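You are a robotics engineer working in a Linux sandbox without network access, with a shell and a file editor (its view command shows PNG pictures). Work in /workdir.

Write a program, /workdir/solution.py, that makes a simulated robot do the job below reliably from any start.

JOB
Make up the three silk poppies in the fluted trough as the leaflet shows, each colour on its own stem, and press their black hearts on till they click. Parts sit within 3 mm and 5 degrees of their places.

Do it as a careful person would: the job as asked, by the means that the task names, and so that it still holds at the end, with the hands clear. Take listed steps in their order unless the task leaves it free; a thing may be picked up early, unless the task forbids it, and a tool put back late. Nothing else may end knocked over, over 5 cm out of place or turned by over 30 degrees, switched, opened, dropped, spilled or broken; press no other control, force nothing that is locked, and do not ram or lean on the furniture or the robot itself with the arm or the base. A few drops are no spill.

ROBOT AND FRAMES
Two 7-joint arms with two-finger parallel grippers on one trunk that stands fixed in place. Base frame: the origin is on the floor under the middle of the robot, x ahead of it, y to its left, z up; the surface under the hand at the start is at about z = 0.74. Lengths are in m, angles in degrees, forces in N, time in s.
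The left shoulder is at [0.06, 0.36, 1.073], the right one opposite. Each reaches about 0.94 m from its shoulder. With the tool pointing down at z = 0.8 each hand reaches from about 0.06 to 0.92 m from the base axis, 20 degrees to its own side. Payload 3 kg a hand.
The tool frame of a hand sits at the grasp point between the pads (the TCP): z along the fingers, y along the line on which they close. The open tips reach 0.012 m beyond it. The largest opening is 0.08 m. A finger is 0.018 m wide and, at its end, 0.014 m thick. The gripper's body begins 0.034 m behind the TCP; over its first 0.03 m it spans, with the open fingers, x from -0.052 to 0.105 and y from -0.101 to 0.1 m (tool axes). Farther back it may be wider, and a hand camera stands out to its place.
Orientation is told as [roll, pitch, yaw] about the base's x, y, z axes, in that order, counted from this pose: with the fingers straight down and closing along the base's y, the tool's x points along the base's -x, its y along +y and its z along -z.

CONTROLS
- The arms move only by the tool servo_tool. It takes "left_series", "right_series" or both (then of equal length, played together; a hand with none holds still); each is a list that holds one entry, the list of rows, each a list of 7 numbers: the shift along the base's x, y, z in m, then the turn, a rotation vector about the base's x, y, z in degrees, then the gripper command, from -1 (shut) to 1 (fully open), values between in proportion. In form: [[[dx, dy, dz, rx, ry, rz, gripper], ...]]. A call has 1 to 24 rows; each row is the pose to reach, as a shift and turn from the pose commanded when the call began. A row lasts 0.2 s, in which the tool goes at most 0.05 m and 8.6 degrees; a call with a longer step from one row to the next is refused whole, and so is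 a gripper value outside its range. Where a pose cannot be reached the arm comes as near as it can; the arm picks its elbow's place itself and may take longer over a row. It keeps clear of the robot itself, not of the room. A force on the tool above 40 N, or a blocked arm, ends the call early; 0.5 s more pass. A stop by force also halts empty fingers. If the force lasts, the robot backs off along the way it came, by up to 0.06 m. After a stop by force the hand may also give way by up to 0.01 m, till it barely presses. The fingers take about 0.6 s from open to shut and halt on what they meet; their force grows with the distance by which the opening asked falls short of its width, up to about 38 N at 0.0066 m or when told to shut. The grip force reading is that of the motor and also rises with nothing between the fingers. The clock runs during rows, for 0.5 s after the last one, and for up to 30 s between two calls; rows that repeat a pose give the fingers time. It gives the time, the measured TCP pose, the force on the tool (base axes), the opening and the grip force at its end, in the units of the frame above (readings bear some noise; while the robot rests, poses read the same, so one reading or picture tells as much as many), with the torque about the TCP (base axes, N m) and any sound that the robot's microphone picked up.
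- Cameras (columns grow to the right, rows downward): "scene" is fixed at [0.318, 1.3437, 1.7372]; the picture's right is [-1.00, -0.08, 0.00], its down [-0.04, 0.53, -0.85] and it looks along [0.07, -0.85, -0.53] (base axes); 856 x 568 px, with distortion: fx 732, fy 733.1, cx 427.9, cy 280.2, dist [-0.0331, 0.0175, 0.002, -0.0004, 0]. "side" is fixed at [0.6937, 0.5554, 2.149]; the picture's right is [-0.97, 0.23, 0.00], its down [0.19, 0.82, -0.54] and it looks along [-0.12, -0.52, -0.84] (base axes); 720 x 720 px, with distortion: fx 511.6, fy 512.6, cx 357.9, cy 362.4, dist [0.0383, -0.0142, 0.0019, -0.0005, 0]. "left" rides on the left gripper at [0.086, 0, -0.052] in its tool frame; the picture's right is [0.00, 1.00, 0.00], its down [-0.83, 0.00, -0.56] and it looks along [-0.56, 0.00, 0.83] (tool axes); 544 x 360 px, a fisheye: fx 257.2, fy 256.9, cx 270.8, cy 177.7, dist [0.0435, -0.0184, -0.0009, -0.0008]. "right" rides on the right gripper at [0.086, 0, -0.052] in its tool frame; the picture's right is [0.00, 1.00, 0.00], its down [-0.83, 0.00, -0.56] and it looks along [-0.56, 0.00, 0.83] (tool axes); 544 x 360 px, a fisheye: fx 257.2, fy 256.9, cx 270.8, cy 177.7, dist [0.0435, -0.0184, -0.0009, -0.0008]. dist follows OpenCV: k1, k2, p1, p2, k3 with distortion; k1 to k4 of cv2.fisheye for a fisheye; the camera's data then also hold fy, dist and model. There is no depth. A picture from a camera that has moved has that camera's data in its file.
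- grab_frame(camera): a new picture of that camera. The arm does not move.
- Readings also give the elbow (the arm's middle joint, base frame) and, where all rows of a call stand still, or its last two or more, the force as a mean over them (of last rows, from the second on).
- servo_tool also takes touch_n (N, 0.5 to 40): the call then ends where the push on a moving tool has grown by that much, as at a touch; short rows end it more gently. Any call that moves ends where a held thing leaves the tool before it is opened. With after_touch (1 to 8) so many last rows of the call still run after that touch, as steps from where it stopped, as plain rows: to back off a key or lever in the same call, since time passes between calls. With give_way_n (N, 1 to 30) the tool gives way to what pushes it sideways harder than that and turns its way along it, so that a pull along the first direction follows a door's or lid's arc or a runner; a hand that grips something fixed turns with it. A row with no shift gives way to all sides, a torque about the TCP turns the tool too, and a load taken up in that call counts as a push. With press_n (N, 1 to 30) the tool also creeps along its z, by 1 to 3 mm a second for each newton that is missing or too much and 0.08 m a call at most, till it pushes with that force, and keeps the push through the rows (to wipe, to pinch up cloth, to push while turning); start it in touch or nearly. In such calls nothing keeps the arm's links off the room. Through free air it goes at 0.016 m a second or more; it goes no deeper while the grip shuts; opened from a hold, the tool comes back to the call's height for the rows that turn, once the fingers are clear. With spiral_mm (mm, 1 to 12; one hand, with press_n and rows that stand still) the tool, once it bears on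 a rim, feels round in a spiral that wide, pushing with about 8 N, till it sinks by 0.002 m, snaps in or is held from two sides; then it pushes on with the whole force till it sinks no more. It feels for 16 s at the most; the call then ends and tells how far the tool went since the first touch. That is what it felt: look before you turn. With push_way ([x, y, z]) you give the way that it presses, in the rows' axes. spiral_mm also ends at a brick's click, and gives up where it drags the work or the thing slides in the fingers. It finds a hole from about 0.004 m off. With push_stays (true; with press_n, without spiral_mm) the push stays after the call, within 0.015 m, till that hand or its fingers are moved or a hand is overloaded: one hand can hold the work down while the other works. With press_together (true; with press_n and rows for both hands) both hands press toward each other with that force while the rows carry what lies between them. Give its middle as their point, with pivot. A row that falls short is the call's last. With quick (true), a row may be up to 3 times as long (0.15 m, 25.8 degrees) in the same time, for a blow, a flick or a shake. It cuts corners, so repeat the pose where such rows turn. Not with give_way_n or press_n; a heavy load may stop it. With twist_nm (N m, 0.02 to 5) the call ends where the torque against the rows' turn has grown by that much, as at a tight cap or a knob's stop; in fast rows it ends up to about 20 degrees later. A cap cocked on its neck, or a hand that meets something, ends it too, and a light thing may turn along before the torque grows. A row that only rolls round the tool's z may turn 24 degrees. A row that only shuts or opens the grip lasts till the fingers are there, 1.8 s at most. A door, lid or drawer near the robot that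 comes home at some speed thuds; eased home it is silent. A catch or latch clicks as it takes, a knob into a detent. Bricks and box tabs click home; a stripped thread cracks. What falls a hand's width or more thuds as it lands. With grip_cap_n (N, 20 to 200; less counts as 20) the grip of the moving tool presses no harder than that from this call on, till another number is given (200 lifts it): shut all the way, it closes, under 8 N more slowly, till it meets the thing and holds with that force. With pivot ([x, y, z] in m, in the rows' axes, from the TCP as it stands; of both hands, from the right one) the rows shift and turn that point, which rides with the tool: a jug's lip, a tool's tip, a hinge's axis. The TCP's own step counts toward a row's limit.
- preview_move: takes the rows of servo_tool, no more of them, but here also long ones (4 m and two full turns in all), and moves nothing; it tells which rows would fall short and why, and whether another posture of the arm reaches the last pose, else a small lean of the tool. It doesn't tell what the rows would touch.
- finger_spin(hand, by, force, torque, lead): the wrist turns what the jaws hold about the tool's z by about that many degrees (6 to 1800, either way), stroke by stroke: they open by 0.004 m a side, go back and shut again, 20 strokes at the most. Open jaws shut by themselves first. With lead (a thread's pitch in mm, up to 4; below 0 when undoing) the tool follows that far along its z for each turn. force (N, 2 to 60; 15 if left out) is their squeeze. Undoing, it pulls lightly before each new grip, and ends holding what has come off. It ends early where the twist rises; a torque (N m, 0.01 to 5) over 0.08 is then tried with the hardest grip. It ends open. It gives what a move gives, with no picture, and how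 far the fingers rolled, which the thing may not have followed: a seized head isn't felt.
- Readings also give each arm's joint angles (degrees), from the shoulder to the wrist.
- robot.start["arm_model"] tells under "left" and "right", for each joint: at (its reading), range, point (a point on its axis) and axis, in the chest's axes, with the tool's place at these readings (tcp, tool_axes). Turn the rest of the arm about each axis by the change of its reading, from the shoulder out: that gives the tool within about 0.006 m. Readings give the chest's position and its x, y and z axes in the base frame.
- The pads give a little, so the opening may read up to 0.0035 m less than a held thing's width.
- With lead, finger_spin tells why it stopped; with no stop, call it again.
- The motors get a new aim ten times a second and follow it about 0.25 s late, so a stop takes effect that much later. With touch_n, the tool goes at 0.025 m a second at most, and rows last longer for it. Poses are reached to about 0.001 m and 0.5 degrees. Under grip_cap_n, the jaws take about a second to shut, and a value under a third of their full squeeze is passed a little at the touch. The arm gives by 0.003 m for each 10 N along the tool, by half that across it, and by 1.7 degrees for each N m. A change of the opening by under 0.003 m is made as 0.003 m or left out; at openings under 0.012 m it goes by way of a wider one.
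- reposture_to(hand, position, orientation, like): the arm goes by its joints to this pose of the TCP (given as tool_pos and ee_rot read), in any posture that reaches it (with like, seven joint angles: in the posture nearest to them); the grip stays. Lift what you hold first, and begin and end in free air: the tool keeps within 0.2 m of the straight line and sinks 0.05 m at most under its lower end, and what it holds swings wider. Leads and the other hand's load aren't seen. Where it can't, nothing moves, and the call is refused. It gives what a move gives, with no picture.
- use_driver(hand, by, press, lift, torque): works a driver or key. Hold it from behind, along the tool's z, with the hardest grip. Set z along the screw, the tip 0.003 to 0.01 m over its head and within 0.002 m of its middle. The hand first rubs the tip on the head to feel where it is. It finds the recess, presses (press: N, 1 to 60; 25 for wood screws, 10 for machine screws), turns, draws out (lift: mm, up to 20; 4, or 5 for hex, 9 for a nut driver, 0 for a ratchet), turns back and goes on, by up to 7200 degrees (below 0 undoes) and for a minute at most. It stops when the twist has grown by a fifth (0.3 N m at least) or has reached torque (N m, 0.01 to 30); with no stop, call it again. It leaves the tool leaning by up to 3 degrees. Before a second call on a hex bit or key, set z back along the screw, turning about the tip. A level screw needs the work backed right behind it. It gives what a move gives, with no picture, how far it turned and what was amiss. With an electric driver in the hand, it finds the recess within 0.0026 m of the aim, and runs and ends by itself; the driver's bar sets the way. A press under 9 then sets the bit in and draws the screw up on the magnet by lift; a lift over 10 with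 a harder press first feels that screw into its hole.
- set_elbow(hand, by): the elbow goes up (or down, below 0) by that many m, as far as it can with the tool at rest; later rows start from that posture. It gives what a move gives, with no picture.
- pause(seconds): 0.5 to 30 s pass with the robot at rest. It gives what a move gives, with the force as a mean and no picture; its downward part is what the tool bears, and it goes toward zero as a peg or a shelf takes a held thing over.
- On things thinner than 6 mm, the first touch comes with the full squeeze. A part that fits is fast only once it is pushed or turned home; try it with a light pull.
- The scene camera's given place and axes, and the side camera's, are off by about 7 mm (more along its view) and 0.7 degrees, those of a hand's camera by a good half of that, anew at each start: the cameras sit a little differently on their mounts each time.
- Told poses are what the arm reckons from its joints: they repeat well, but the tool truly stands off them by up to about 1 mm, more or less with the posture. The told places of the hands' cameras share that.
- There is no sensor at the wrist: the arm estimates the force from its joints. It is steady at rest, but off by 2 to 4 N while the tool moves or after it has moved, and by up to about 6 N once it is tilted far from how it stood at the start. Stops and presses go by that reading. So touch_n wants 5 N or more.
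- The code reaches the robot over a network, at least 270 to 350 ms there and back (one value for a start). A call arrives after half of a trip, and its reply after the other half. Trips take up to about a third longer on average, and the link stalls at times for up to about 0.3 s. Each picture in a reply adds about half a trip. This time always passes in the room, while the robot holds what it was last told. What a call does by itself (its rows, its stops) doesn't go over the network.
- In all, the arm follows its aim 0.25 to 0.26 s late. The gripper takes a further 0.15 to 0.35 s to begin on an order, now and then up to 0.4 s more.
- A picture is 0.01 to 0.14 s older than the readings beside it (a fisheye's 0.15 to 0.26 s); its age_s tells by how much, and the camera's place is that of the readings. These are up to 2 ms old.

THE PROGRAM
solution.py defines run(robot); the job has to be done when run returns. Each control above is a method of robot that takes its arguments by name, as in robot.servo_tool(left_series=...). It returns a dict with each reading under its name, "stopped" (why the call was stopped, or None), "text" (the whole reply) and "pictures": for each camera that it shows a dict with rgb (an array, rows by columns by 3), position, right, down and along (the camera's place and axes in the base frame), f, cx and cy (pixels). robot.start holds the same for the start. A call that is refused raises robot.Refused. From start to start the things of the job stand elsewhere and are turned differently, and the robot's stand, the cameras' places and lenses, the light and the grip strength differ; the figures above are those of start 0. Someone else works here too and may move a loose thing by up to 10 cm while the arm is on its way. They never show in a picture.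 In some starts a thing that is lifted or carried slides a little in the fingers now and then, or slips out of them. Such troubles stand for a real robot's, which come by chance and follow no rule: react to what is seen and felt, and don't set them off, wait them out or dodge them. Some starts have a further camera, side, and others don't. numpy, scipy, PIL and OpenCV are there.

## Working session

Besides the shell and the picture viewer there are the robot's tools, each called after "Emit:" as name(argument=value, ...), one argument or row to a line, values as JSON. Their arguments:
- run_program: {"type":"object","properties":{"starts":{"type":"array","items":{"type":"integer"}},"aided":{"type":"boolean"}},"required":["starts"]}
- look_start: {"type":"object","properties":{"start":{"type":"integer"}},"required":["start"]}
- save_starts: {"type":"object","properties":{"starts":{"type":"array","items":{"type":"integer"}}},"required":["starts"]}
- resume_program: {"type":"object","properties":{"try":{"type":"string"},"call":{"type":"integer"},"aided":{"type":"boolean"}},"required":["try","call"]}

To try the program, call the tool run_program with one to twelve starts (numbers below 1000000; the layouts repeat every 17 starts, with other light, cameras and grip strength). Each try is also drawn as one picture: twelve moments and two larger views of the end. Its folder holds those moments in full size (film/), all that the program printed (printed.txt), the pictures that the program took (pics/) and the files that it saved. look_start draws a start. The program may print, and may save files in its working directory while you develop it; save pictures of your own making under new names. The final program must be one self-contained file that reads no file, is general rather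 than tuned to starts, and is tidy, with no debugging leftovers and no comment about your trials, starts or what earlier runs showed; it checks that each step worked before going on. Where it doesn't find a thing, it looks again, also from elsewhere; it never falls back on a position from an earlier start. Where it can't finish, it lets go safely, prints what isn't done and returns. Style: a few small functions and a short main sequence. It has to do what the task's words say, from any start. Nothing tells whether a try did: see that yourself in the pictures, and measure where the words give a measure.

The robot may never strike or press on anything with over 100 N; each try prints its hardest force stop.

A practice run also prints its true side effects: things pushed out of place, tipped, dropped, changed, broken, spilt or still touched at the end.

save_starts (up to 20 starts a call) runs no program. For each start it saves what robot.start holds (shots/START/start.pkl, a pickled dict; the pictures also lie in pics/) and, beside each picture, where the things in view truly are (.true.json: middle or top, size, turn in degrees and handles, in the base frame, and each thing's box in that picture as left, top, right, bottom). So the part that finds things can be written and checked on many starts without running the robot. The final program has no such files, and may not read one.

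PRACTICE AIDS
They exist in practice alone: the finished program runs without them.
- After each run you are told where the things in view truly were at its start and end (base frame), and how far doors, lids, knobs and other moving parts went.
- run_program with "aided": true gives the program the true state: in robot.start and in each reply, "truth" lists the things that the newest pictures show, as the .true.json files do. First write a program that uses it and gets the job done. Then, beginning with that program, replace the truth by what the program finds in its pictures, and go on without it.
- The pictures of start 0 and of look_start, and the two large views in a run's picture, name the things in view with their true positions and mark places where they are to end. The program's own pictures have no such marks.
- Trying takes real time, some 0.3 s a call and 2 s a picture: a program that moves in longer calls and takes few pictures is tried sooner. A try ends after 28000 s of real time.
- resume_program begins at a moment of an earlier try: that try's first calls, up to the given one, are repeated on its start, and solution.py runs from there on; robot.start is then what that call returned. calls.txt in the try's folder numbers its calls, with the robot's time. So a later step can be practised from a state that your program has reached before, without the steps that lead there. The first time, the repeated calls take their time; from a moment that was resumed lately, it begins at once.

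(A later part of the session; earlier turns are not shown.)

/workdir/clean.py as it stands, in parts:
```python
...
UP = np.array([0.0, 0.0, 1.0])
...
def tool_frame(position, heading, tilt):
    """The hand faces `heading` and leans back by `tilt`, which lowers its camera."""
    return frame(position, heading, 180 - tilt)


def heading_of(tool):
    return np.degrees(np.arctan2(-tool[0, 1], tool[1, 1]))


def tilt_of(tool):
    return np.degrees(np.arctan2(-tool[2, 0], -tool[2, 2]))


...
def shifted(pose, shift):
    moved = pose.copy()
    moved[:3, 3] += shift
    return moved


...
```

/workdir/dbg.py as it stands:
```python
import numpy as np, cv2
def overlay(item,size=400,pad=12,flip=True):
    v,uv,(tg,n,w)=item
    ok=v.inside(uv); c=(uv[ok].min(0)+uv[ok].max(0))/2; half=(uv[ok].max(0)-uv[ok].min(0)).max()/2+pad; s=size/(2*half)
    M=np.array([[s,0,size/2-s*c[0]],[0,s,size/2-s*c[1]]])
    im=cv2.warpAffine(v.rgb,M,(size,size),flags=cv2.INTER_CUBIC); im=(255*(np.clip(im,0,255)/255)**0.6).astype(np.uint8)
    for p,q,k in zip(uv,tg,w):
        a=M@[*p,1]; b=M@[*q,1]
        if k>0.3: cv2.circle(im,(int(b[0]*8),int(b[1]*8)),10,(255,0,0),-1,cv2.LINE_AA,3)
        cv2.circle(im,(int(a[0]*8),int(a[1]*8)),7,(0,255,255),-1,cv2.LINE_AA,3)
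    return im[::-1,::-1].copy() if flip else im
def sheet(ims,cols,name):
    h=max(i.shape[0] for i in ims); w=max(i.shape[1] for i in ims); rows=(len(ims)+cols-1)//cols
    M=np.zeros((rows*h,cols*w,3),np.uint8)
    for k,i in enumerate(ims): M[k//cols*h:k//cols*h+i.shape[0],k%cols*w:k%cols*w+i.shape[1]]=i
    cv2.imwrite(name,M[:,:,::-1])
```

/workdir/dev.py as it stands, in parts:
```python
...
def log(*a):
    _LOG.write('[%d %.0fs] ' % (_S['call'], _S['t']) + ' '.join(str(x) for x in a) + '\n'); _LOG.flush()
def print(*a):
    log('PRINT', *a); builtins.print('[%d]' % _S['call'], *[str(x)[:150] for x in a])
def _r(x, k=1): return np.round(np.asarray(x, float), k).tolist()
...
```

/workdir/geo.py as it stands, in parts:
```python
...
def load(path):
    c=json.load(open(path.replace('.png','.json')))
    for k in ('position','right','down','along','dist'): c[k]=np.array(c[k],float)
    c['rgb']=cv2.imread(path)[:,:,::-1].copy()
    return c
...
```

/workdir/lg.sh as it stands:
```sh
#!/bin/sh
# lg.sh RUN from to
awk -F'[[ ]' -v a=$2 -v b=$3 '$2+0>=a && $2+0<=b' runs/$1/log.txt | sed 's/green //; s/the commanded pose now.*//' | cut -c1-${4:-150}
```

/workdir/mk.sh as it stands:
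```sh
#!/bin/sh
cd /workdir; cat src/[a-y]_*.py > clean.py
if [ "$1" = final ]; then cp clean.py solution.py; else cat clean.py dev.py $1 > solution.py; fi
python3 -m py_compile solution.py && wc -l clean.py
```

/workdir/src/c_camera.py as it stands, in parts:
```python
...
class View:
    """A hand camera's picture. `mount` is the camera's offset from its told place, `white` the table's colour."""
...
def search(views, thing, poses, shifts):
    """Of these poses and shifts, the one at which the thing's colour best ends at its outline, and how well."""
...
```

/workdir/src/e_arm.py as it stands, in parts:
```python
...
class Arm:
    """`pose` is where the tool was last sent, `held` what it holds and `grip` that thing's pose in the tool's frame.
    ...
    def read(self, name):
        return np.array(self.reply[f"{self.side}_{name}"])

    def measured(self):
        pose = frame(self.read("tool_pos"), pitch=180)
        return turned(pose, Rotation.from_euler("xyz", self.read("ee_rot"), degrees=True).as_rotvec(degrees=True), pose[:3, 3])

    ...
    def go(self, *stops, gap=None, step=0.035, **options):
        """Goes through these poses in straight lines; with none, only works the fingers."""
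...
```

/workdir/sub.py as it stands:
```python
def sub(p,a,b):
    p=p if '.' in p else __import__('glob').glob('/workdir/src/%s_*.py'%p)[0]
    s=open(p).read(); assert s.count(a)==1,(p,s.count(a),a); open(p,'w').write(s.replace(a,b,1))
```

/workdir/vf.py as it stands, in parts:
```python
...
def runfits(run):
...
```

View /workdir/runs/024_start1/film.png

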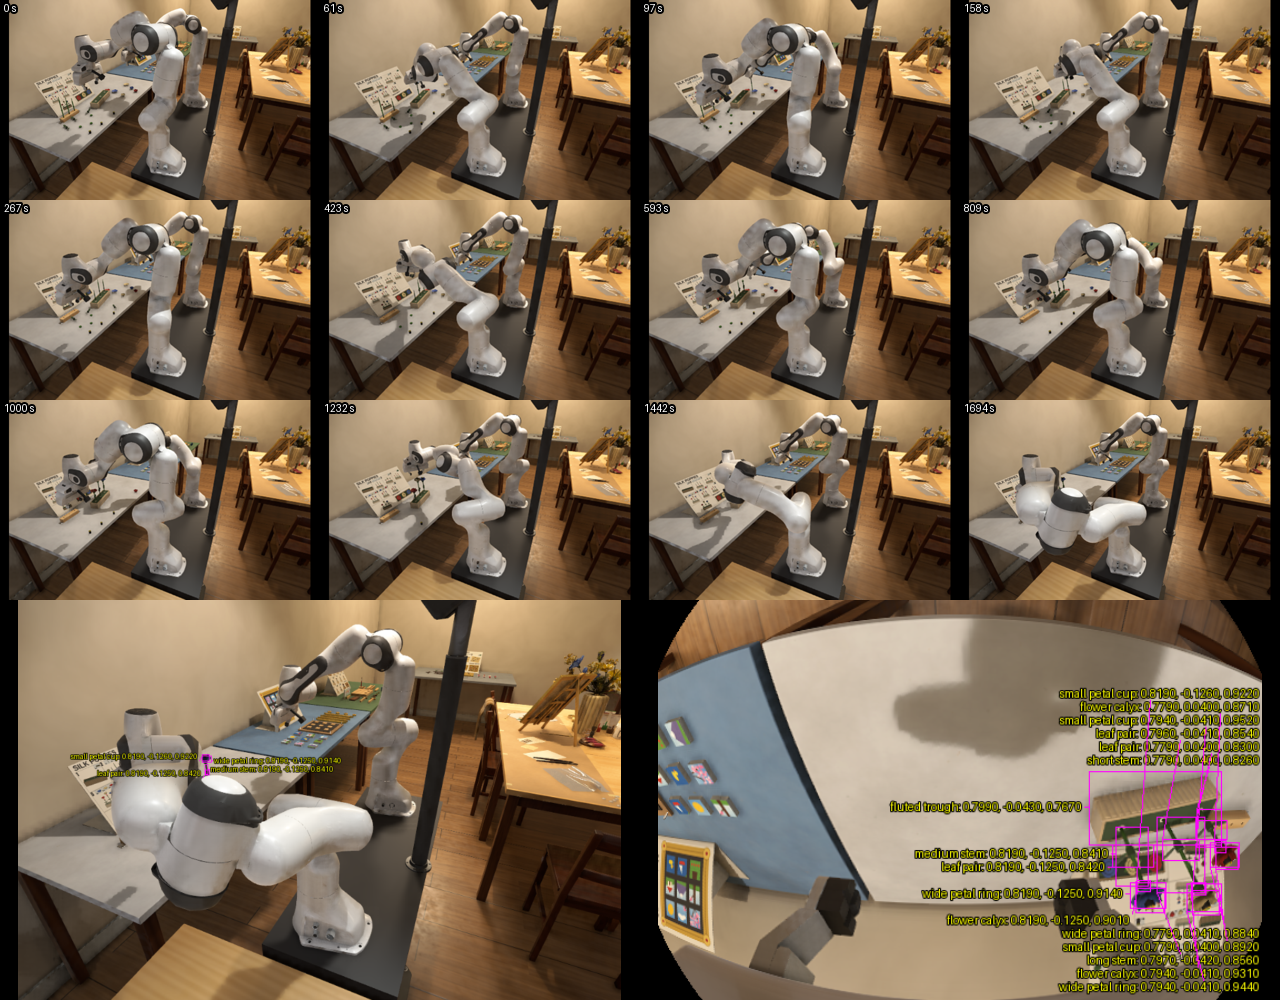

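```bash
cd /workdir && sed -n 655,675p runs/024_start1/calls.txt; cat t_exp.py | head -40; cat load.py; python3 - <<'E'
import pickle,glob
s=pickle.load(open(sorted(glob.glob('/workdir/shots/*/start.pkl'))[0],'rb'))
print(s.keys()); print(s['text'][:1500]); print(s['arm_model']['left'])
E
```

```text
655 1178.7 s servo_tool
656 1179.7 s servo_tool
657 1181.3 s servo_tool
658 1182.7 s servo_tool
659 1184.1 s servo_tool
660 1187.2 s servo_tool
661 1187.6 s grab_frame
662 1190.1 s servo_tool
663 1192.4 s servo_tool
664 1193.8 s servo_tool
665 1195.3 s servo_tool
666 1196.5 s servo_tool
667 1197.9 s servo_tool
668 1199.1 s servo_tool
669 1200.4 s servo_tool
670 1201.6 s servo_tool
671 1202.8 s servo_tool
672 1204.0 s servo_tool
673 1206.3 s servo_tool
674 1207.8 s servo_tool
675 1209.2 s servo_tool
def run(robot):
    R=Arm(robot,'right'); L=Arm(robot,'left'); L.go([0.6,0.38,1.0],ori()); R.go([0.6,-0.36,1.0],ori()); out={}
    for d in (0.50,0.56,0.62,0.68,0.74,0.78,0.82,0.86,0.90):
      for z in (0.757,0.95):
        for h in range(-120,121,30):
          for t in (-50,-30,0,10,20,30,40):
            p=np.array([0.06+d*np.cos(0.26),-0.36+d*np.sin(0.26),z]); rows=[]
            for k in (0.5,1):
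                w=Rot.from_matrix(ori(0,-t*k,(h+15)*k)@R.R.T).as_rotvec(degrees=True); rows.append([*((p-R.p)*[k,k,0]),*w,1])
            rows.append([*(p-R.p),*w,1])
            out[d,z,h,t]=robot.preview_move(right_series=[[[float(x) for x in r] for r in rows]])['text']
    pickle.dump(out,open('e.pkl','wb'))
import glob,pickle
for f in sorted(glob.glob('/workdir/src/[a-y]_*.py')): exec(compile(open(f).read(),f,'exec'))
s=open('/workdir/shapefit.py').read()
from dbg import sheet
exec(s[s.index('def old_mount'):s.index('def lathe')]); exec(s[s.index('def white_of'):s.index('def shapefit')])
dict_keys(['stopped', 'text', 'time', 'left_tool_pos', 'left_ee_rot', 'left_ft_force', 'left_moment', 'left_finger_gap', 'left_grip_force', 'left_joint angles', 'left_elbow', 'right_tool_pos', 'right_ee_rot', 'right_ft_force', 'right_moment', 'right_finger_gap', 'right_grip_force', 'right_joint angles', 'right_elbow', 'chest position', 'chest axes', 'pictures', 'arm_model'])
time: 0.0
left_tool_pos: [0.4936, 0.3059, 1.0054]
left_ee_rot: [0.0, 0.0, 0.0]
left_ft_force: [0.0, 0.0, 0.0]
left_moment: [0.0, 0.0, 0.0]
left_finger_gap: 0.08
left_grip_force: 0.1
left_joint angles: [2.3, -14.1, 4.8, 144.6, 1.5, 49.4, 5.9]
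left_elbow: [0.0629, 0.3529, 1.3999]
right_tool_pos: [0.5513, -0.2557, 1.0463]
right_ee_rot: [0.0, 0.0, 0.0]
right_ft_force: [0.0, 0.0, 0.0]
right_moment: [0.0, 0.0, 0.0]
right_finger_gap: 0.08
right_grip_force: 0.1
right_joint angles: [6.4, -6.2, 5.5, 129.6, 0.7, 56.6, 11.5]
right_elbow: [0.106, -0.3469, 1.3958]
chest position: [0.0001, -0.0, 1.0728]
chest axes: [[1.0, 0.0, 0.0], [0.0, 1.0, 0.0], [0.0, 0.0, 1.0]]
{'at': [2.26, -14.05, 4.82, 144.61, 1.54, 49.38, 5.9], 'range': [[-164.0, 164.0], [-99.0, 99.0], [-164.0, 164.0], [6.0, 174.0], [-164.0, 164.0], [-33.0, 179.0], [-209.0, 119.0]], 'point': [[0.06, 0.36, 0.0], [0.06, 0.36, 0.0], [-0.0167, 0.363, 0.3065], [0.0628, 0.353, 0.3265], [0.4059, 0.3151, 0.1393], [0.4059, 0.3151, 0.1393], [0.4935, 0.306, 0.0323]], 'axis': [[0.0, 0.0, -1.0], [0.0394, 0.9992, 0.0], [0.2426, -0.0096, -0.9701], [0.1206, 0.9925, 0.0204], [-0.7553, 0.0784, 0.6507], [0.1033, 0.9947, 0.0], [-0.0004, 0.0001, 1.0]], 'slides': [False, False, False, False, False, False, False], 'tcp': [0.4935, 0.306, -0.0677], 'tool_axes': [[-1.0, 0.0005, -0.0004], [0.0005, 1.0, -0.0001], [0.0004, -0.0001, -1.0]]}
```

```bash
cd /workdir && cat > x1.py <<'E'
P = builtins.print
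def state(a, tag=''):
    P(tag, a.side, 'lag', _r((a.measured() - a.pose)[:3, 3] * 1000), 'F', a.read('ft_force').tolist(), 'M', a.read('moment').tolist(), 'snap' * ('snap' in a.reply['text']))
def posture(a, tag=''):
    P(tag, a.side, 'q', a.read('joint angles').tolist(), 'elbow', a.read('elbow').tolist(), _r(a.read('tool_pos'), 3))
def run(robot):
    robot.start.setdefault('chest position', [0, 0, 1.0728])
    L, R = Arm(robot, 'left'), Arm(robot, 'right'); posture(L); posture(R)
    L.reply = robot.set_elbow(hand='left', by=0.3); posture(L, 'after set_elbow'); P(L.reply['text'][:200].split('\n')[0:2], L.reply['time'])
    top = np.array([0.7997, -0.0426, 0.968])
    tool = tool_frame(top, -32, 20); tool[:3, 3] = top - 0.012 * tool[:3, 2]
    L.go(shifted(L.pose, UP * 0.03)); L.go(shifted(tool, UP * 0.035)); L.go(shifted(tool, UP * 0.03), gap=0, grip_cap_n=200); L.go(shifted(tool, UP * 0.005), step=0.01); state(L); posture(L)
    for depth in np.arange(0.003, 0.025, 0.003):
        L.go(shifted(tool, -UP * depth), step=0.003); state(L, '%.0f' % (depth * 1000))
        if 'snap' in L.reply['text'] or L.read('ft_force')[2] > 30: break
    robot.grab_frame(camera='left'); robot.grab_frame(camera='scene')
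    L.go(shifted(tool, UP * 0.04), step=0.01); state(L)
    robot.grab_frame(camera='left')
E
./mk.sh x1.py
```

```text
1093 clean.py
```

Emit:
resume_program(
  try="024_start1",
  call=660,
)

```text
start 1: the program ran to its end; ended at 1210 s after 17 calls; force stops 0; side effects: none; picture: runs/025_start1/film.png
truly, at the start (base frame, m): fluted trough middle [0.799, -0.043, 0.767], turned -76.0 degrees; short stem middle [0.86, 0.198, 0.812], turned -90.0 degrees; leaf pair middle [0.776, 0.145, 0.748], turned -75.0 degrees; flower calyx middle [0.719, 0.172, 0.744], turned -102.0 degrees; wide petal ring middle [0.874, -0.225, 0.748], turned -92.0 degrees; small petal cup middle [0.607, -0.33, 0.751], turned -54.0 degrees; long stem middle [0.86, 0.299, 0.842], turned -90.0 degrees; leaf pair middle [0.8, 0.265, 0.748], turned -13.0 degrees; flower calyx middle [0.647, 0.251, 0.744], turned -2.0 degrees; wide petal ring middle [0.781, -0.43, 0.748], turned -58.0 degrees; small petal cup middle [0.673, -0.206, 0.751], turned -12.0 degrees; medium stem middle [0.86, 0.247, 0.827], turned -90.0 degrees; leaf pair middle [0.768, 0.363, 0.748], turned -12.0 degrees; flower calyx middle [0.689, 0.315, 0.744], turned 4.0 degrees; wide petal ring middle [0.797, -0.245, 0.748], turned 6.0 degrees; small petal cup middle [0.678, -0.371, 0.751], turned -5.0 degrees
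truly, at the end (base frame, m): fluted trough middle [0.799, -0.043, 0.767], turned -76.0 degrees; short stem middle [0.779, 0.04, 0.826], turned -115.0 degrees; leaf pair middle [0.779, 0.04, 0.83], turned -53.0 degrees; flower calyx middle [0.819, -0.125, 0.901], turned -66.0 degrees; wide petal ring middle [0.778, 0.04, 0.884], turned -147.0 degrees; small petal cup middle [0.779, 0.04, 0.892], turned -114.0 degrees; long stem middle [0.799, -0.042, 0.856], turned -113.0 degrees; leaf pair middle [0.798, -0.042, 0.854], turned -57.0 degrees; flower calyx middle [0.798, -0.042, 0.931], turned -19.0 degrees; wide petal ring middle [0.798, -0.042, 0.944], turned -5.0 degrees; small petal cup middle [0.798, -0.042, 0.952], turned -41.0 degrees; medium stem middle [0.819, -0.125, 0.841], turned 161.0 degrees; leaf pair middle [0.819, -0.125, 0.842], turned -51.0 degrees; flower calyx middle [0.779, 0.04, 0.871], turned -33.0 degrees; wide petal ring middle [0.819, -0.125, 0.914], turned 66.0 degrees; small petal cup middle [0.819, -0.125, 0.922], turned 108.0 degrees
 left q [62.8, 45.9, -40.9, 71.8, 19.4, 60.8, 40.5] elbow [0.2321, 0.144, 1.248] [0.704, -0.066, 1.02]
 right q [-57.3, -12.2, 52.5, 138.5, 17.7, 38.1, -17.3] elbow [0.1049, -0.31, 1.3919] [0.57, -0.399, 1.021]
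after set_elbow left q [51.4, 40.9, -22.7, 72.3, 3.8, 59.1, 47.8] elbow [0.25, 0.1731, 1.262] [0.704, -0.066, 1.02]
['time: 1188.8', 'left_tool_pos: [0.7045, -0.0664, 1.0199]'] 1188.8
 left lag [-0.7, -1.3, 0.5] F [0.1, 0.1, 0.4] M [-0.08, 0.0, 0.02] 
 left q [32.6, 51.1, -7.0, 59.8, 8.5, 49.8, -7.4] elbow [0.316, 0.2079, 1.208] [0.796, -0.042, 0.985]
3 left lag [0.2, -1.4, 4.7] F [-0.7, 0.7, 5.6] M [-0.16, 0.0, -0.03] 
6 left lag [0.6, -1.0, 7.4] F [-0.8, 0.0, 7.8] M [-0.06, -0.03, -0.07] 
9 left lag [0.5, -1.1, 10.2] F [-1.6, 1.4, 13.3] M [-0.08, -0.08, -0.18] 
12 left lag [0.9, -1.8, 13.0] F [-3.1, 0.2, 16.1] M [-0.02, -0.24, -0.03] 
15 left lag [0.4, -1.9, 15.9] F [-2.9, 0.3, 20.0] M [-0.03, -0.21, -0.01] 
18 left lag [0.5, -2.2, 19.0] F [-3.1, 0.6, 23.5] M [-0.25, -0.3, -0.15] 
21 left lag [1.0, -2.1, 21.9] F [-2.4, -0.3, 27.4] M [0.0, -0.24, -0.04] 
24 left lag [1.2, -1.9, 24.7] F [-2.4, -0.1, 30.8] M [-0.04, -0.16, -0.09] 
 left lag [-0.8, -0.8, 0.2] F [-2.1, 0.8, -1.4] M [0.0, -0.15, -0.15]
```

```bash
cd /workdir && ls runs/025_start1/pics | tail -5 && python3 - <<'E'
import cv2,glob,numpy as np
ps=sorted(glob.glob('/workdir/runs/025_start1/pics/*.png'),key=lambda p:int(p.split('/')[-1].split('_')[0]))[-3:]
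print(ps)
ims=[]
for p in ps:
    im=cv2.imread(p)
    if 'left' in p: im=im[::-1,::-1][40:260,160:380]
    else: im=im[150:370,180:400]
    ims.append(cv2.resize((255*(im/255)**0.6).astype(np.uint8),(550,550),interpolation=cv2.INTER_CUBIC))
cv2.imwrite('/workdir/v/o.png',np.hstack(ims))
E
```

```text
732_left.png
733_scene.json
733_scene.png
735_left.json
735_left.png
['/workdir/runs/025_start1/pics/732_left.png', '/workdir/runs/025_start1/pics/733_scene.png', '/workdir/runs/025_start1/pics/735_left.png']
```

View /workdir/v/o.png

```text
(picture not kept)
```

```bash
cd /workdir && python3 - <<'E'
from sub import sub
sub('x1.py', "tool[:3, 3] = top - 0.012 * tool[:3, 2]", "tool[:3, 3] = top - tool[:3, :3] @ (0.007, 0, 0.012)")
E
./mk.sh x1.py
```

```text
1093 clean.py
```

Emit:
resume_program(
  try="024_start1",
  call=660,
)

```text
start 1: the program ran to its end; ended at 1203 s after 12 calls; force stops 0; side effects: none; picture: runs/026_start1/film.png
truly, at the start (base frame, m): fluted trough middle [0.799, -0.043, 0.767], turned -76.0 degrees; short stem middle [0.86, 0.198, 0.812], turned -90.0 degrees; leaf pair middle [0.776, 0.145, 0.748], turned -75.0 degrees; flower calyx middle [0.719, 0.172, 0.744], turned -102.0 degrees; wide petal ring middle [0.874, -0.225, 0.748], turned -92.0 degrees; small petal cup middle [0.607, -0.33, 0.751], turned -54.0 degrees; long stem middle [0.86, 0.299, 0.842], turned -90.0 degrees; leaf pair middle [0.8, 0.265, 0.748], turned -13.0 degrees; flower calyx middle [0.647, 0.251, 0.744], turned -2.0 degrees; wide petal ring middle [0.781, -0.43, 0.748], turned -58.0 degrees; small petal cup middle [0.673, -0.206, 0.751], turned -12.0 degrees; medium stem middle [0.86, 0.247, 0.827], turned -90.0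 degrees; leaf pair middle [0.768, 0.363, 0.748], turned -12.0 degrees; flower calyx middle [0.689, 0.315, 0.744], turned 4.0 degrees; wide petal ring middle [0.797, -0.245, 0.748], turned 6.0 degrees; small petal cup middle [0.678, -0.371, 0.751], turned -5.0 degrees
truly, at the end (base frame, m): fluted trough middle [0.799, -0.043, 0.767], turned -76.0 degrees; short stem middle [0.779, 0.04, 0.826], turned -115.0 degrees; leaf pair middle [0.779, 0.04, 0.83], turned -53.0 degrees; flower calyx middle [0.819, -0.125, 0.901], turned -66.0 degrees; wide petal ring middle [0.778, 0.04, 0.884], turned -147.0 degrees; small petal cup middle [0.779, 0.04, 0.892], turned -114.0 degrees; long stem middle [0.799, -0.043, 0.856], turned -112.0 degrees; leaf pair middle [0.799, -0.043, 0.854], turned -56.0 degrees; flower calyx middle [0.8, -0.043, 0.931], turned -18.0 degrees; wide petal ring middle [0.799, -0.043, 0.944], turned -4.0 degrees; small petal cup middle [0.8, -0.043, 0.952], turned -40.0 degrees; medium stem middle [0.819, -0.125, 0.841], turned 161.0 degrees; leaf pair middle [0.819, -0.125, 0.842], turned -51.0 degrees; flower calyx middle [0.779, 0.04, 0.871], turned -33.0 degrees; wide petal ring middle [0.819, -0.125, 0.914], turned 66.0 degrees; small petal cup middle [0.819, -0.125, 0.922], turned 108.0 degrees
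 left q [62.8, 45.9, -40.9, 71.8, 19.4, 60.8, 40.5] elbow [0.2321, 0.144, 1.248] [0.704, -0.066, 1.02]
 right q [-57.3, -12.2, 52.5, 138.5, 17.7, 38.1, -17.3] elbow [0.1049, -0.31, 1.3919] [0.57, -0.399, 1.021]
after set_elbow left q [51.4, 40.9, -22.7, 72.3, 3.8, 59.1, 47.8] elbow [0.25, 0.1731, 1.262] [0.704, -0.066, 1.02]
['time: 1188.8', 'left_tool_pos: [0.7045, -0.0664, 1.0199]'] 1188.8
 left lag [-0.2, -0.8, 0.0] F [-0.2, 0.6, 1.7] M [0.02, 0.04, -0.04] 
 left q [32.3, 53.3, -7.0, 55.4, 8.5, 52.0, -7.4] elbow [0.3209, 0.207, 1.1959] [0.802, -0.045, 0.987]
3 left lag [0.1, -1.0, 4.3] F [-1.1, 0.0, 4.5] M [-0.06, -0.05, 0.12] 
6 left lag [-0.3, -1.0, 7.1] F [-0.6, 0.6, 6.4] M [-0.14, -0.11, 0.08] 
9 left lag [0.3, -1.7, 8.4] F [-1.8, -0.1, 10.1] M [0.14, -0.23, 0.12] snap
 left lag [-0.6, -0.7, -0.5] F [1.2, 0.7, -1.8] M [-0.13, 0.2, -0.07]
```

```bash
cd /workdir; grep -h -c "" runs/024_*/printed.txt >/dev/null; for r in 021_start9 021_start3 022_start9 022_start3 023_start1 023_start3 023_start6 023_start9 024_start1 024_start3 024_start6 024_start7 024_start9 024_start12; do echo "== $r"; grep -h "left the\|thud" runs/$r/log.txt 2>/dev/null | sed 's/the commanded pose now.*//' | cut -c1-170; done
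```

```text
== 021_start9
== 021_start3
== 022_start9
[128 195s]    ! None ['heard: thud']
== 022_start3
== 023_start1
== 023_start3
[637 1248s]    ! stopped in row 5 (right hand): the held thing left the tool; the commanded pose is now the measured one ['heard: thud, thud, thud, thud']
[637 1248s] PRINT Not finished: the right arm stopped: stopped in row 5 (right hand): the held thing left the tool; the commanded pose is now the measured one
[638 1249s]    ! None ['heard: thud, thud, thud, thud']
    raise Trouble(f"the {self.held} has left the fingers")
<run_path>.Trouble: the black heart has left the fingers
== 023_start6
[125 196s]    ! stopped in row 5 (left hand): the held thing left the tool; the commanded pose is now the measured one ['heard: thud, thud']
[125 196s] PRINT cream poppy, stem: the left arm stopped: stopped in row 5 (left hand): the held thing left the tool; the commanded pose is now the measured one
== 023_start9
== 024_start1
== 024_start3
== 024_start6
[701 1389s]    ! stopped in row 5 (left hand): the held thing left the tool; the commanded pose is now the measured one ['heard: thud, thud, thud, thud']
[701 1389s] PRINT cream poppy, heart: the left arm stopped: stopped in row 5 (left hand): the held thing left the tool; the commanded pose is now the measured one
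[702 1390s]    ! None ['heard: thud, thud']
    raise Trouble(f"the {self.held} has left the fingers")
<run_path>.Trouble: the black heart has left the fingers
== 024_start7
[603 1156s]    ! stopped in row 9 (left hand): the held thing left the tool; the commanded pose is now the measured one ['heard: thud']
[603 1156s] PRINT blue poppy, heart: the left arm stopped: stopped in row 9 (left hand): the held thing left the tool; the commanded pose is now the measured one
[604 1158s]    ! None ['heard: thud, thud, thud']
[642 1230s]    ! stopped in row 8 (right hand): the held thing left the tool; the commanded pose is now the measured one ['heard: thud, thud, thud, thud']
[642 1230s] PRINT blue poppy, heart: the right arm stopped: stopped in row 8 (right hand): the held thing left the tool; the commanded pose is now the measured one
== 024_start9
[327 617s]    ! stopped in row 14 (right hand): the held thing left the tool; the commanded pose is now the measured one ['heard: thud']
[327 617s] PRINT cream poppy, ring: the right arm stopped: stopped in row 14 (right hand): the held thing left the tool; the commanded pose is now the measured one
[328 620s] PRINT cream poppy, ring: the cream ring has left the fingers
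== 024_start12
```

```bash
cd /workdir && ./lg.sh 024_start9 255 300 190; echo; ./lg.sh 024_start6 120 150 190; echo;  ./lg.sh 024_start6 585 625 190
```

```text
[260 471s]   grip calyx 3 [0.3, -0.1, -17.0] rot[-0.1, -0.0, 107.9] d [-0.0, 0.0, 0.0] share 0.93 gap 17.4 sag -0.7
[260 471s]   locate tip for calyx 3 [731.4, 50.2, 893.5] y0.0 l0.0 d [0.2, -0.2, -0.5] share 0.73
[262 473s]   grip calyx 4 [0.2, -0.0, -17.0] rot[0.0, 1.0, 107.9] d [-0.2, 0.0, 0.0] share 0.90 gap 17.4 sag -0.7
[262 473s]   locate tip for calyx 4 [731.3, 50.2, 893.5] y0.0 l0.0 d [0.1, -0.2, -0.5] share 0.75
[264 477s]    lag 0.3 F [1.8, 2.3, 1.0]
[265 478s]   PECK calyx (0, 0)
[269 484s]   SEAT calyx dz -0.3 share 0.88 yaw err 0.0
[269 484s] PICK blue ring right [771.2, -217.2, 739.9] y58.9 l0.0 h95 t15 room 22
[275 506s]    ! stopped in row 8 (right hand): the force on the tool passed its limit at 40 N (the readings are from after the stop); the commanded pose is now the measured one []
[275 506s] PRINT blue poppy, ring: the right arm stopped: stopped in row 8 (right hand): the force on the tool passed its limit at 40 N (the readings are from after the stop); the commanded 
[289 529s] SURVEY trough [711.3, -34.0, 740.0] y-102.4 l0.0 | blue ring [771.5, -217.3, 739.8] y58.4 l0.0; cream ring [853.2, -458.6, 739.9] y27.7 l0.0; red ring [784.1, -326.6, 739.9] y-0.3
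[289 529s] PICK blue ring right [771.5, -217.3, 739.8] y58.4 l0.0 h94 t15 room 21
[295 554s]   locate blue ring 3 [771.4, -214.9, 740.7] y-15.0 l0.0 d [-0.1, 2.4, 0.9] share 0.88
[299 560s]   grip blue ring 1 [0.3, -0.0, -16.4] rot[-0.0, -0.0, -108.6] d [0.0, -0.0, -0.5] share 0.69 gap 53.9 sag 0.0
[300 562s]  DROP [695.5, -115.9, 908.0] y-30.4 l0.0 h78 t15 room 22

[123 195s]   SEAT short stem dz -1.7 share 0.72 yaw err 0.0
[123 195s] PICK leaves left [786.4, 397.2, 739.6] y4.3 l0.0 h4 t30 room 22
[129 211s]   locate leaves 3 [788.8, 397.0, 739.6] y4.0 l0.0 d [2.4, -0.1, -0.1] share 0.31
[132 217s] PRINT blue poppy, leaves: the fingers did not close on the leaves
[146 237s] SURVEY trough [780.5, -42.8, 740.0] y-90.6 l0.0 | leaves [855.5, 374.1, 739.5] y5.2 l0.0; green leaves [803.2, 249.9, 739.6] y116.6 l0.0; green leaves [792.5, 134.1, 739.7] y88.2 
[146 237s] PICK leaves left [792.5, 134.1, 739.7] y88.2 l0.0 h-96 t15 room 18

[590 1123s]    ! None ['heard: snap']
[591 1125s]   PRESS h56 t0
[591 1125s] PICK black heart left [592.7, 245.4, 739.6] y0.2 l0.0 h-48 t15 room 23
[598 1146s]   locate black heart 3 [592.7, 245.6, 739.8] y0.2 l0.0 d [-0.1, 0.2, 0.2] share 0.94
[602 1152s]   grip black heart 1 [0.4, -0.1, -27.4] rot[0.1, -0.0, 48.0] d [0.0, -0.1, 0.1] share 0.66 gap 13.4 sag 0.0
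[603 1154s]  DROP [782.5, -44.5, 949.5] y17.4 l0.0 h-31 t15 room 24
[604 1158s] PRINT cream poppy, heart: the left arm fell short
[617 1176s] SURVEY trough [780.5, -42.8, 740.0] y-90.6 l0.0 | black heart [570.5, 277.1, 739.3] y1.1 l0.0; black heart [592.7, 245.6, 739.8] y0.2 l0.0
[617 1176s]  DROP [782.5, -44.5, 949.5] y17.4 l0.0 h-31 t15 room 24
[618 1192s] PRINT cream poppy, heart: the left arm fell short
```

```bash
cd /workdir && python3 - <<'E'
import re,glob
for r in ['022_start9','022_start3','023_start1','023_start3','023_start6','023_start9','024_start1','024_start3','024_start6','024_start7','024_start9','024_start12']:
    L=open(f'/workdir/runs/{r}/log.txt').read().split('\n'); t0=None; tot=0; n=0; ev=[]; z0=None
    for l in L:
        m=re.match(r'\[(\d+) (\d+)s\]',l)
        if not m: continue
        c,t=int(m[1]),int(m[2])
        g=re.search(r'grip (\w+ \w+(?: stem)?) (\d) \[(.*?)\] rot\[(.*?)\]',l)
        if g:
            p=eval(g[3])
            if g[2]=='1' and t0 is None: t0=t; z0=p[2]; n+=1; name=g[1]
            elif t0 is not None and abs(p[2]-z0)>2: ev.append(f'slide {name} call {c} after {t-t0}s dz {p[2]-z0:.1f} rot {g[4]}'); z0=p[2]
        if t0 is not None and ('left the tool' in l):
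            ev.append(f'OUT {name} call {c} after {t-t0}s'); tot+=t-t0; t0=None
        if t0 is not None and ('SEAT' in l or 'PICK' in l): tot+=t-t0; t0=None
    print(r,n,'carries',tot,'s'); [print('    ',e) for e in ev]
E
```

```text
022_start9 5 carries 197 s
022_start3 10 carries 197 s
023_start1 22 carries 437 s
     slide green leaves call 123 after 6s dz 4.4 rot 0.1, 7.6, 179.9
     slide green leaves call 187 after 9s dz 4.5 rot -0.2, 7.5, -167.2
023_start3 18 carries 596 s
     slide green leaves call 126 after 8s dz 4.6 rot -0.0, 8.1, 179.9
     OUT black heart call 637 after 74s
023_start6 2 carries 139 s
     OUT green long stem call 125 after 112s
023_start9 17 carries 514 s
     slide blue ring call 315 after 8s dz -5.5 rot -0.9, -4.6, -110.0
     slide cream cup call 493 after 121s dz -7.1 rot -0.8, 7.2, -55.8
024_start1 21 carries 673 s
     slide green leaves call 151 after 6s dz 4.4 rot 0.1, 8.1, 179.5
024_start3 19 carries 656 s
     slide black heart call 626 after 11s dz 2.1 rot -0.0, -0.2, 12.0
024_start6 20 carries 748 s
     slide green leaves call 182 after 12s dz 5.3 rot 0.2, 7.5, 178.9
     OUT black heart call 701 after 237s
024_start7 20 carries 613 s
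     OUT black heart call 603 after 129s
     OUT black heart call 642 after 26s
024_start9 11 carries 261 s
     slide blue ring call 306 after 10s dz -4.4 rot 0.1, -2.8, -108.1
     OUT cream ring call 327 after 7s
024_start12 21 carries 503 s
```

```bash
cd /workdir && ./lg.sh 024_start7 500 645 150 | grep -v "locate\|lag"; ./lg.sh 023_start3 560 640 130 | grep -v "locate\|lag" | tail -14
```

```text
[503 955s]   grip black heart 3 [0.5, 0.0, -27.3] rot[0.4, 0.0, 12.4] d [-0.0, 0.1, 0.2] share 0.69 gap 13.4 sag -0.3
[505 958s]   grip black heart 4 [0.5, 0.0, -27.2] rot[0.6, -0.1, 12.4] d [-0.0, 0.0, 0.1] share 0.59 gap 13.4 sag -0.3
[513 968s]   PECK black heart (-1.2, 0)
[521 978s] PRINT blue poppy, heart: the black heart has not stayed in its place
[534 995s] SURVEY trough [740.7, -40.0, 740.0] y-110.9 l0.0 | black heart [957.9, 113.5, 740.1] y0.8 l0.0; black heart [597.5, 162.8, 739.5] y3.1 l0.0
[534 995s] PICK black heart left [597.5, 162.8, 739.5] y3.1 l0.0 h-57 t15 room 23
[544 1027s]   grip black heart 1 [-0.1, -0.1, -27.2] rot[-0.1, -0.0, 59.6] d [0.0, -0.1, -0.1] share 0.70 gap 13.4 sag -0.3
[545 1029s]  DROP [711.3, -117.2, 919.5] y77.1 l0.0 h18 t15 room 23
[551 1038s]   grip black heart 3 [-0.2, -0.1, -27.1] rot[-0.1, 0.1, 59.6] d [0.0, -0.0, 0.0] share 0.96 gap 13.4 sag -0.4
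[551 1038s] PRINT blue poppy, heart: the tip for heart is not where it was
[564 1056s] SURVEY trough [740.7, -40.0, 740.0] y-110.9 l0.0 | black heart None; black heart [597.3, 163.0, 739.7] y3.1 l0.0; black heart [587.6, 203.
[564 1056s]  DROP [711.3, -117.2, 919.5] y77.1 l0.0 h18 t15 room 23
[570 1079s]   grip black heart 3 [-0.2, -0.1, -27.1] rot[-0.2, 0.2, 59.6] d [0.0, 0.0, -0.0] share 0.94 gap 13.4 sag -0.4
[570 1079s] PRINT blue poppy, heart: the tip for heart is not where it was
[583 1096s] SURVEY trough [740.7, -40.0, 740.0] y-110.9 l0.0 | black heart None; black heart [597.3, 163.0, 739.7] y3.1 l0.0; black heart [587.8, 203.
[583 1096s]  DROP [711.3, -117.2, 919.5] y77.1 l0.0 h18 t15 room 23
[589 1121s]   grip black heart 3 [1.4, -0.1, -27.5] rot[-0.2, -4.3, 59.5] d [1.6, 0.0, -0.3] share 0.91 gap 13.4 sag -0.4
[589 1121s] PRINT blue poppy, heart: the tip for heart is not where it was
[602 1138s] SURVEY trough [740.7, -40.0, 740.0] y-110.9 l0.0 | black heart None; black heart [597.3, 163.0, 739.7] y3.1 l0.0; black heart [587.6, 203.
[602 1138s]  DROP [711.3, -117.2, 919.5] y-14.9 l0.0 h-74 t10 room 21
[603 1156s]    ! stopped in row 9 (left hand): the held thing left the tool; the commanded pose is now the measured one ['heard: thud']
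[603 1156s] PRINT blue poppy, heart: the left arm stopped: stopped in row 9 (left hand): the held thing left the tool; the commanded pose is now the m
[604 1158s]    ! None ['heard: thud, thud, thud']
[616 1172s] SURVEY trough [740.7, -40.0, 740.0] y-110.9 l0.0 | black heart None; black heart None; black heart [587.5, 204.3, 739.6] y1.0 l0.0
[616 1172s] PICK black heart right [587.5, 204.3, 739.6] y1.0 l0.0 h49 t15 room 24
[626 1204s]   grip black heart 1 [-0.2, 0.1, -26.9] rot[0.1, -0.0, -48.2] d [0.0, 0.0, -0.0] share 0.95 gap 13.7 sag -0.4
[627 1206s]  DROP [711.3, -117.2, 919.5] y-26.9 l0.0 h21 t15 room 24
[633 1215s]   grip black heart 3 [-0.2, 0.1, -26.9] rot[0.1, -0.0, -48.2] d [0.0, 0.0, 0.0] share 0.93 gap 13.7 sag 0.4
[633 1215s] PRINT blue poppy, heart: the tip for heart is not where it was
[642 1230s]    ! stopped in row 8 (right hand): the held thing left the tool; the commanded pose is now the measured one ['heard: thud, thud, thud, th
[642 1230s] PRINT blue poppy, heart: the right arm stopped: stopped in row 8 (right hand): the held thing left the tool; the commanded pose is now the
[593 1143s] PICK black heart right [668.7, 119.6, 739.4] y0.7 l0.0 h1 t15 room 23
[601 1174s]   grip black heart 1 [0.2, 0.0, -25.7] rot[0.2, -0.0, 0.0] d [0.0, -0.0, 0.5] share 0.86 gap 13.4
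[602 1176s]  DROP [715.4, -129.9, 919.5] y26.5 l0.0 h27 t15 room 24
[606 1183s]   grip black heart 2 [0.2, 0.0, -25.8] rot[0.1, -0.1, 0.0] d [-0.0, -0.0, -0.1] share 0.93 gap 13.4
[606 1183s] PRINT blue poppy, heart: the tip for heart is not where it was
[621 1207s] SURVEY trough [728.5, -46.1, 740.0] y-101.5 l0.0 | black heart [583.1, 253.6, 739.5] y2.2 l0.0; black heart [671.5, 12
[621 1207s]  DROP [715.4, -129.9, 919.5] y26.5 l0.0 h27 t15 room 24
[625 1229s]   grip black heart 2 [0.6, 0.0, -25.4] rot[0.1, -1.1, 0.0] d [0.3, 0.0, 0.4] share 0.93 gap 13.4
[627 1232s]   grip black heart 3 [0.5, 0.0, -25.5] rot[0.0, -1.1, 0.0] d [0.2, -0.0, -0.0] share 0.90 gap 13.4
[627 1232s] PRINT blue poppy, heart: the tip for heart is not where it was
[637 1248s]    ! stopped in row 5 (right hand): the held thing left the tool; the commanded pose is now the measured one ['heard: 
[637 1248s] PRINT Not finished: the right arm stopped: stopped in row 5 (right hand): the held thing left the tool; the commanded 
[638 1249s]    ! None ['heard: thud, thud, thud, thud']
[639 1251s] Traceback (most recent call last):
```

```bash
cd /workdir && sed -n 268,278p runs/024_start9/calls.txt; grep SURVEY runs/024_start9/log.txt | cut -c1-70; python3 - <<'E'
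from vf import *
F,name=runfits('024_start9')
import json
for c in sorted(name):
    if 265<c<282:
        j=json.load(open(name[c].replace('.png','.json'))); 
        v=View(dict(j,rgb=np.zeros((360,544,3))),0.08,np.eye(4),None); print(c,name[c].split('/')[-1],np.round(v.tool[:3,3],3),round(heading_of(v.tool)),round(tilt_of(v.tool)))
E
python3 vf.py 024_start9 p272 p274
```

```text
268 483.7 s servo_tool
269 484.1 s grab_frame
270 496.4 s servo_tool
271 500.9 s servo_tool
272 501.3 s grab_frame
273 503.1 s servo_tool
274 503.5 s grab_frame
275 506.4 s servo_tool
276 508.1 s servo_tool
277 512.2 s servo_tool
278 515.4 s servo_tool
[13 18s] SURVEY trough [711.3, -34.0, 740.0] y-102.4 l0.0 | green medi
[289 529s] SURVEY trough [711.3, -34.0, 740.0] y-102.4 l0.0 | blue rin
[342 640s] SURVEY trough [711.3, -34.0, 740.0] y-102.4 l0.0 | cream ri
[361 686s] SURVEY trough [711.3, -34.0, 740.0] y-102.4 l0.0 | cream ri
[373 710s] SURVEY trough [711.3, -34.0, 740.0] y-102.4 l0.0 | cream ri
[385 733s] SURVEY trough [711.3, -34.0, 740.0] y-102.4 l0.0 | cream ri
[397 765s] SURVEY trough [711.3, -34.0, 740.0] y-102.4 l0.0 | cream ri
[409 789s] SURVEY trough [711.3, -34.0, 740.0] y-102.4 l0.0 | cream ri
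[421 814s] SURVEY trough [711.3, -34.0, 740.0] y-102.4 l0.0 | cream ri
269 309_left.png [0.633 0.071 0.928] -12 15
272 313_right.png [ 0.769 -0.188  0.857] 95 15
274 315_right.png [ 0.737 -0.22   0.792] 95 15
279 320_left.png [0.569 0.08  1.02 ] 0 12
281 322_left.png [0.57 0.24 1.02] 0 12
```

View /workdir/runs/024_start9/film.png

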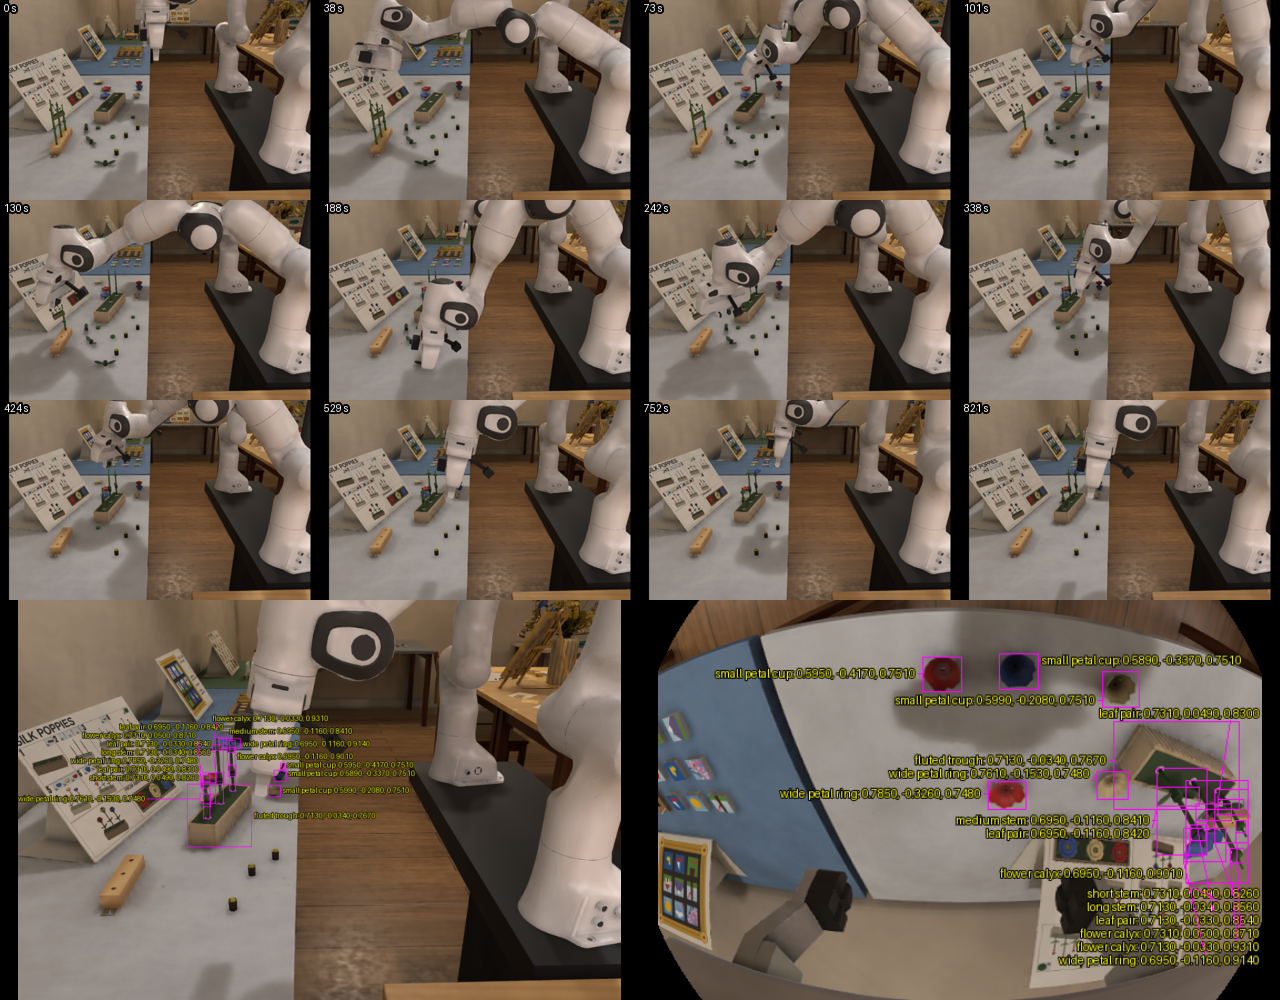

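```bash
cd /workdir && cat > x2.py <<'E'
P = builtins.print
def run(robot):
    P(robot.start['text'][:1500])
    for c in ('scene', 'right'): robot.grab_frame(camera=c)
E
./mk.sh x2.py
```

```text
1093 clean.py
```

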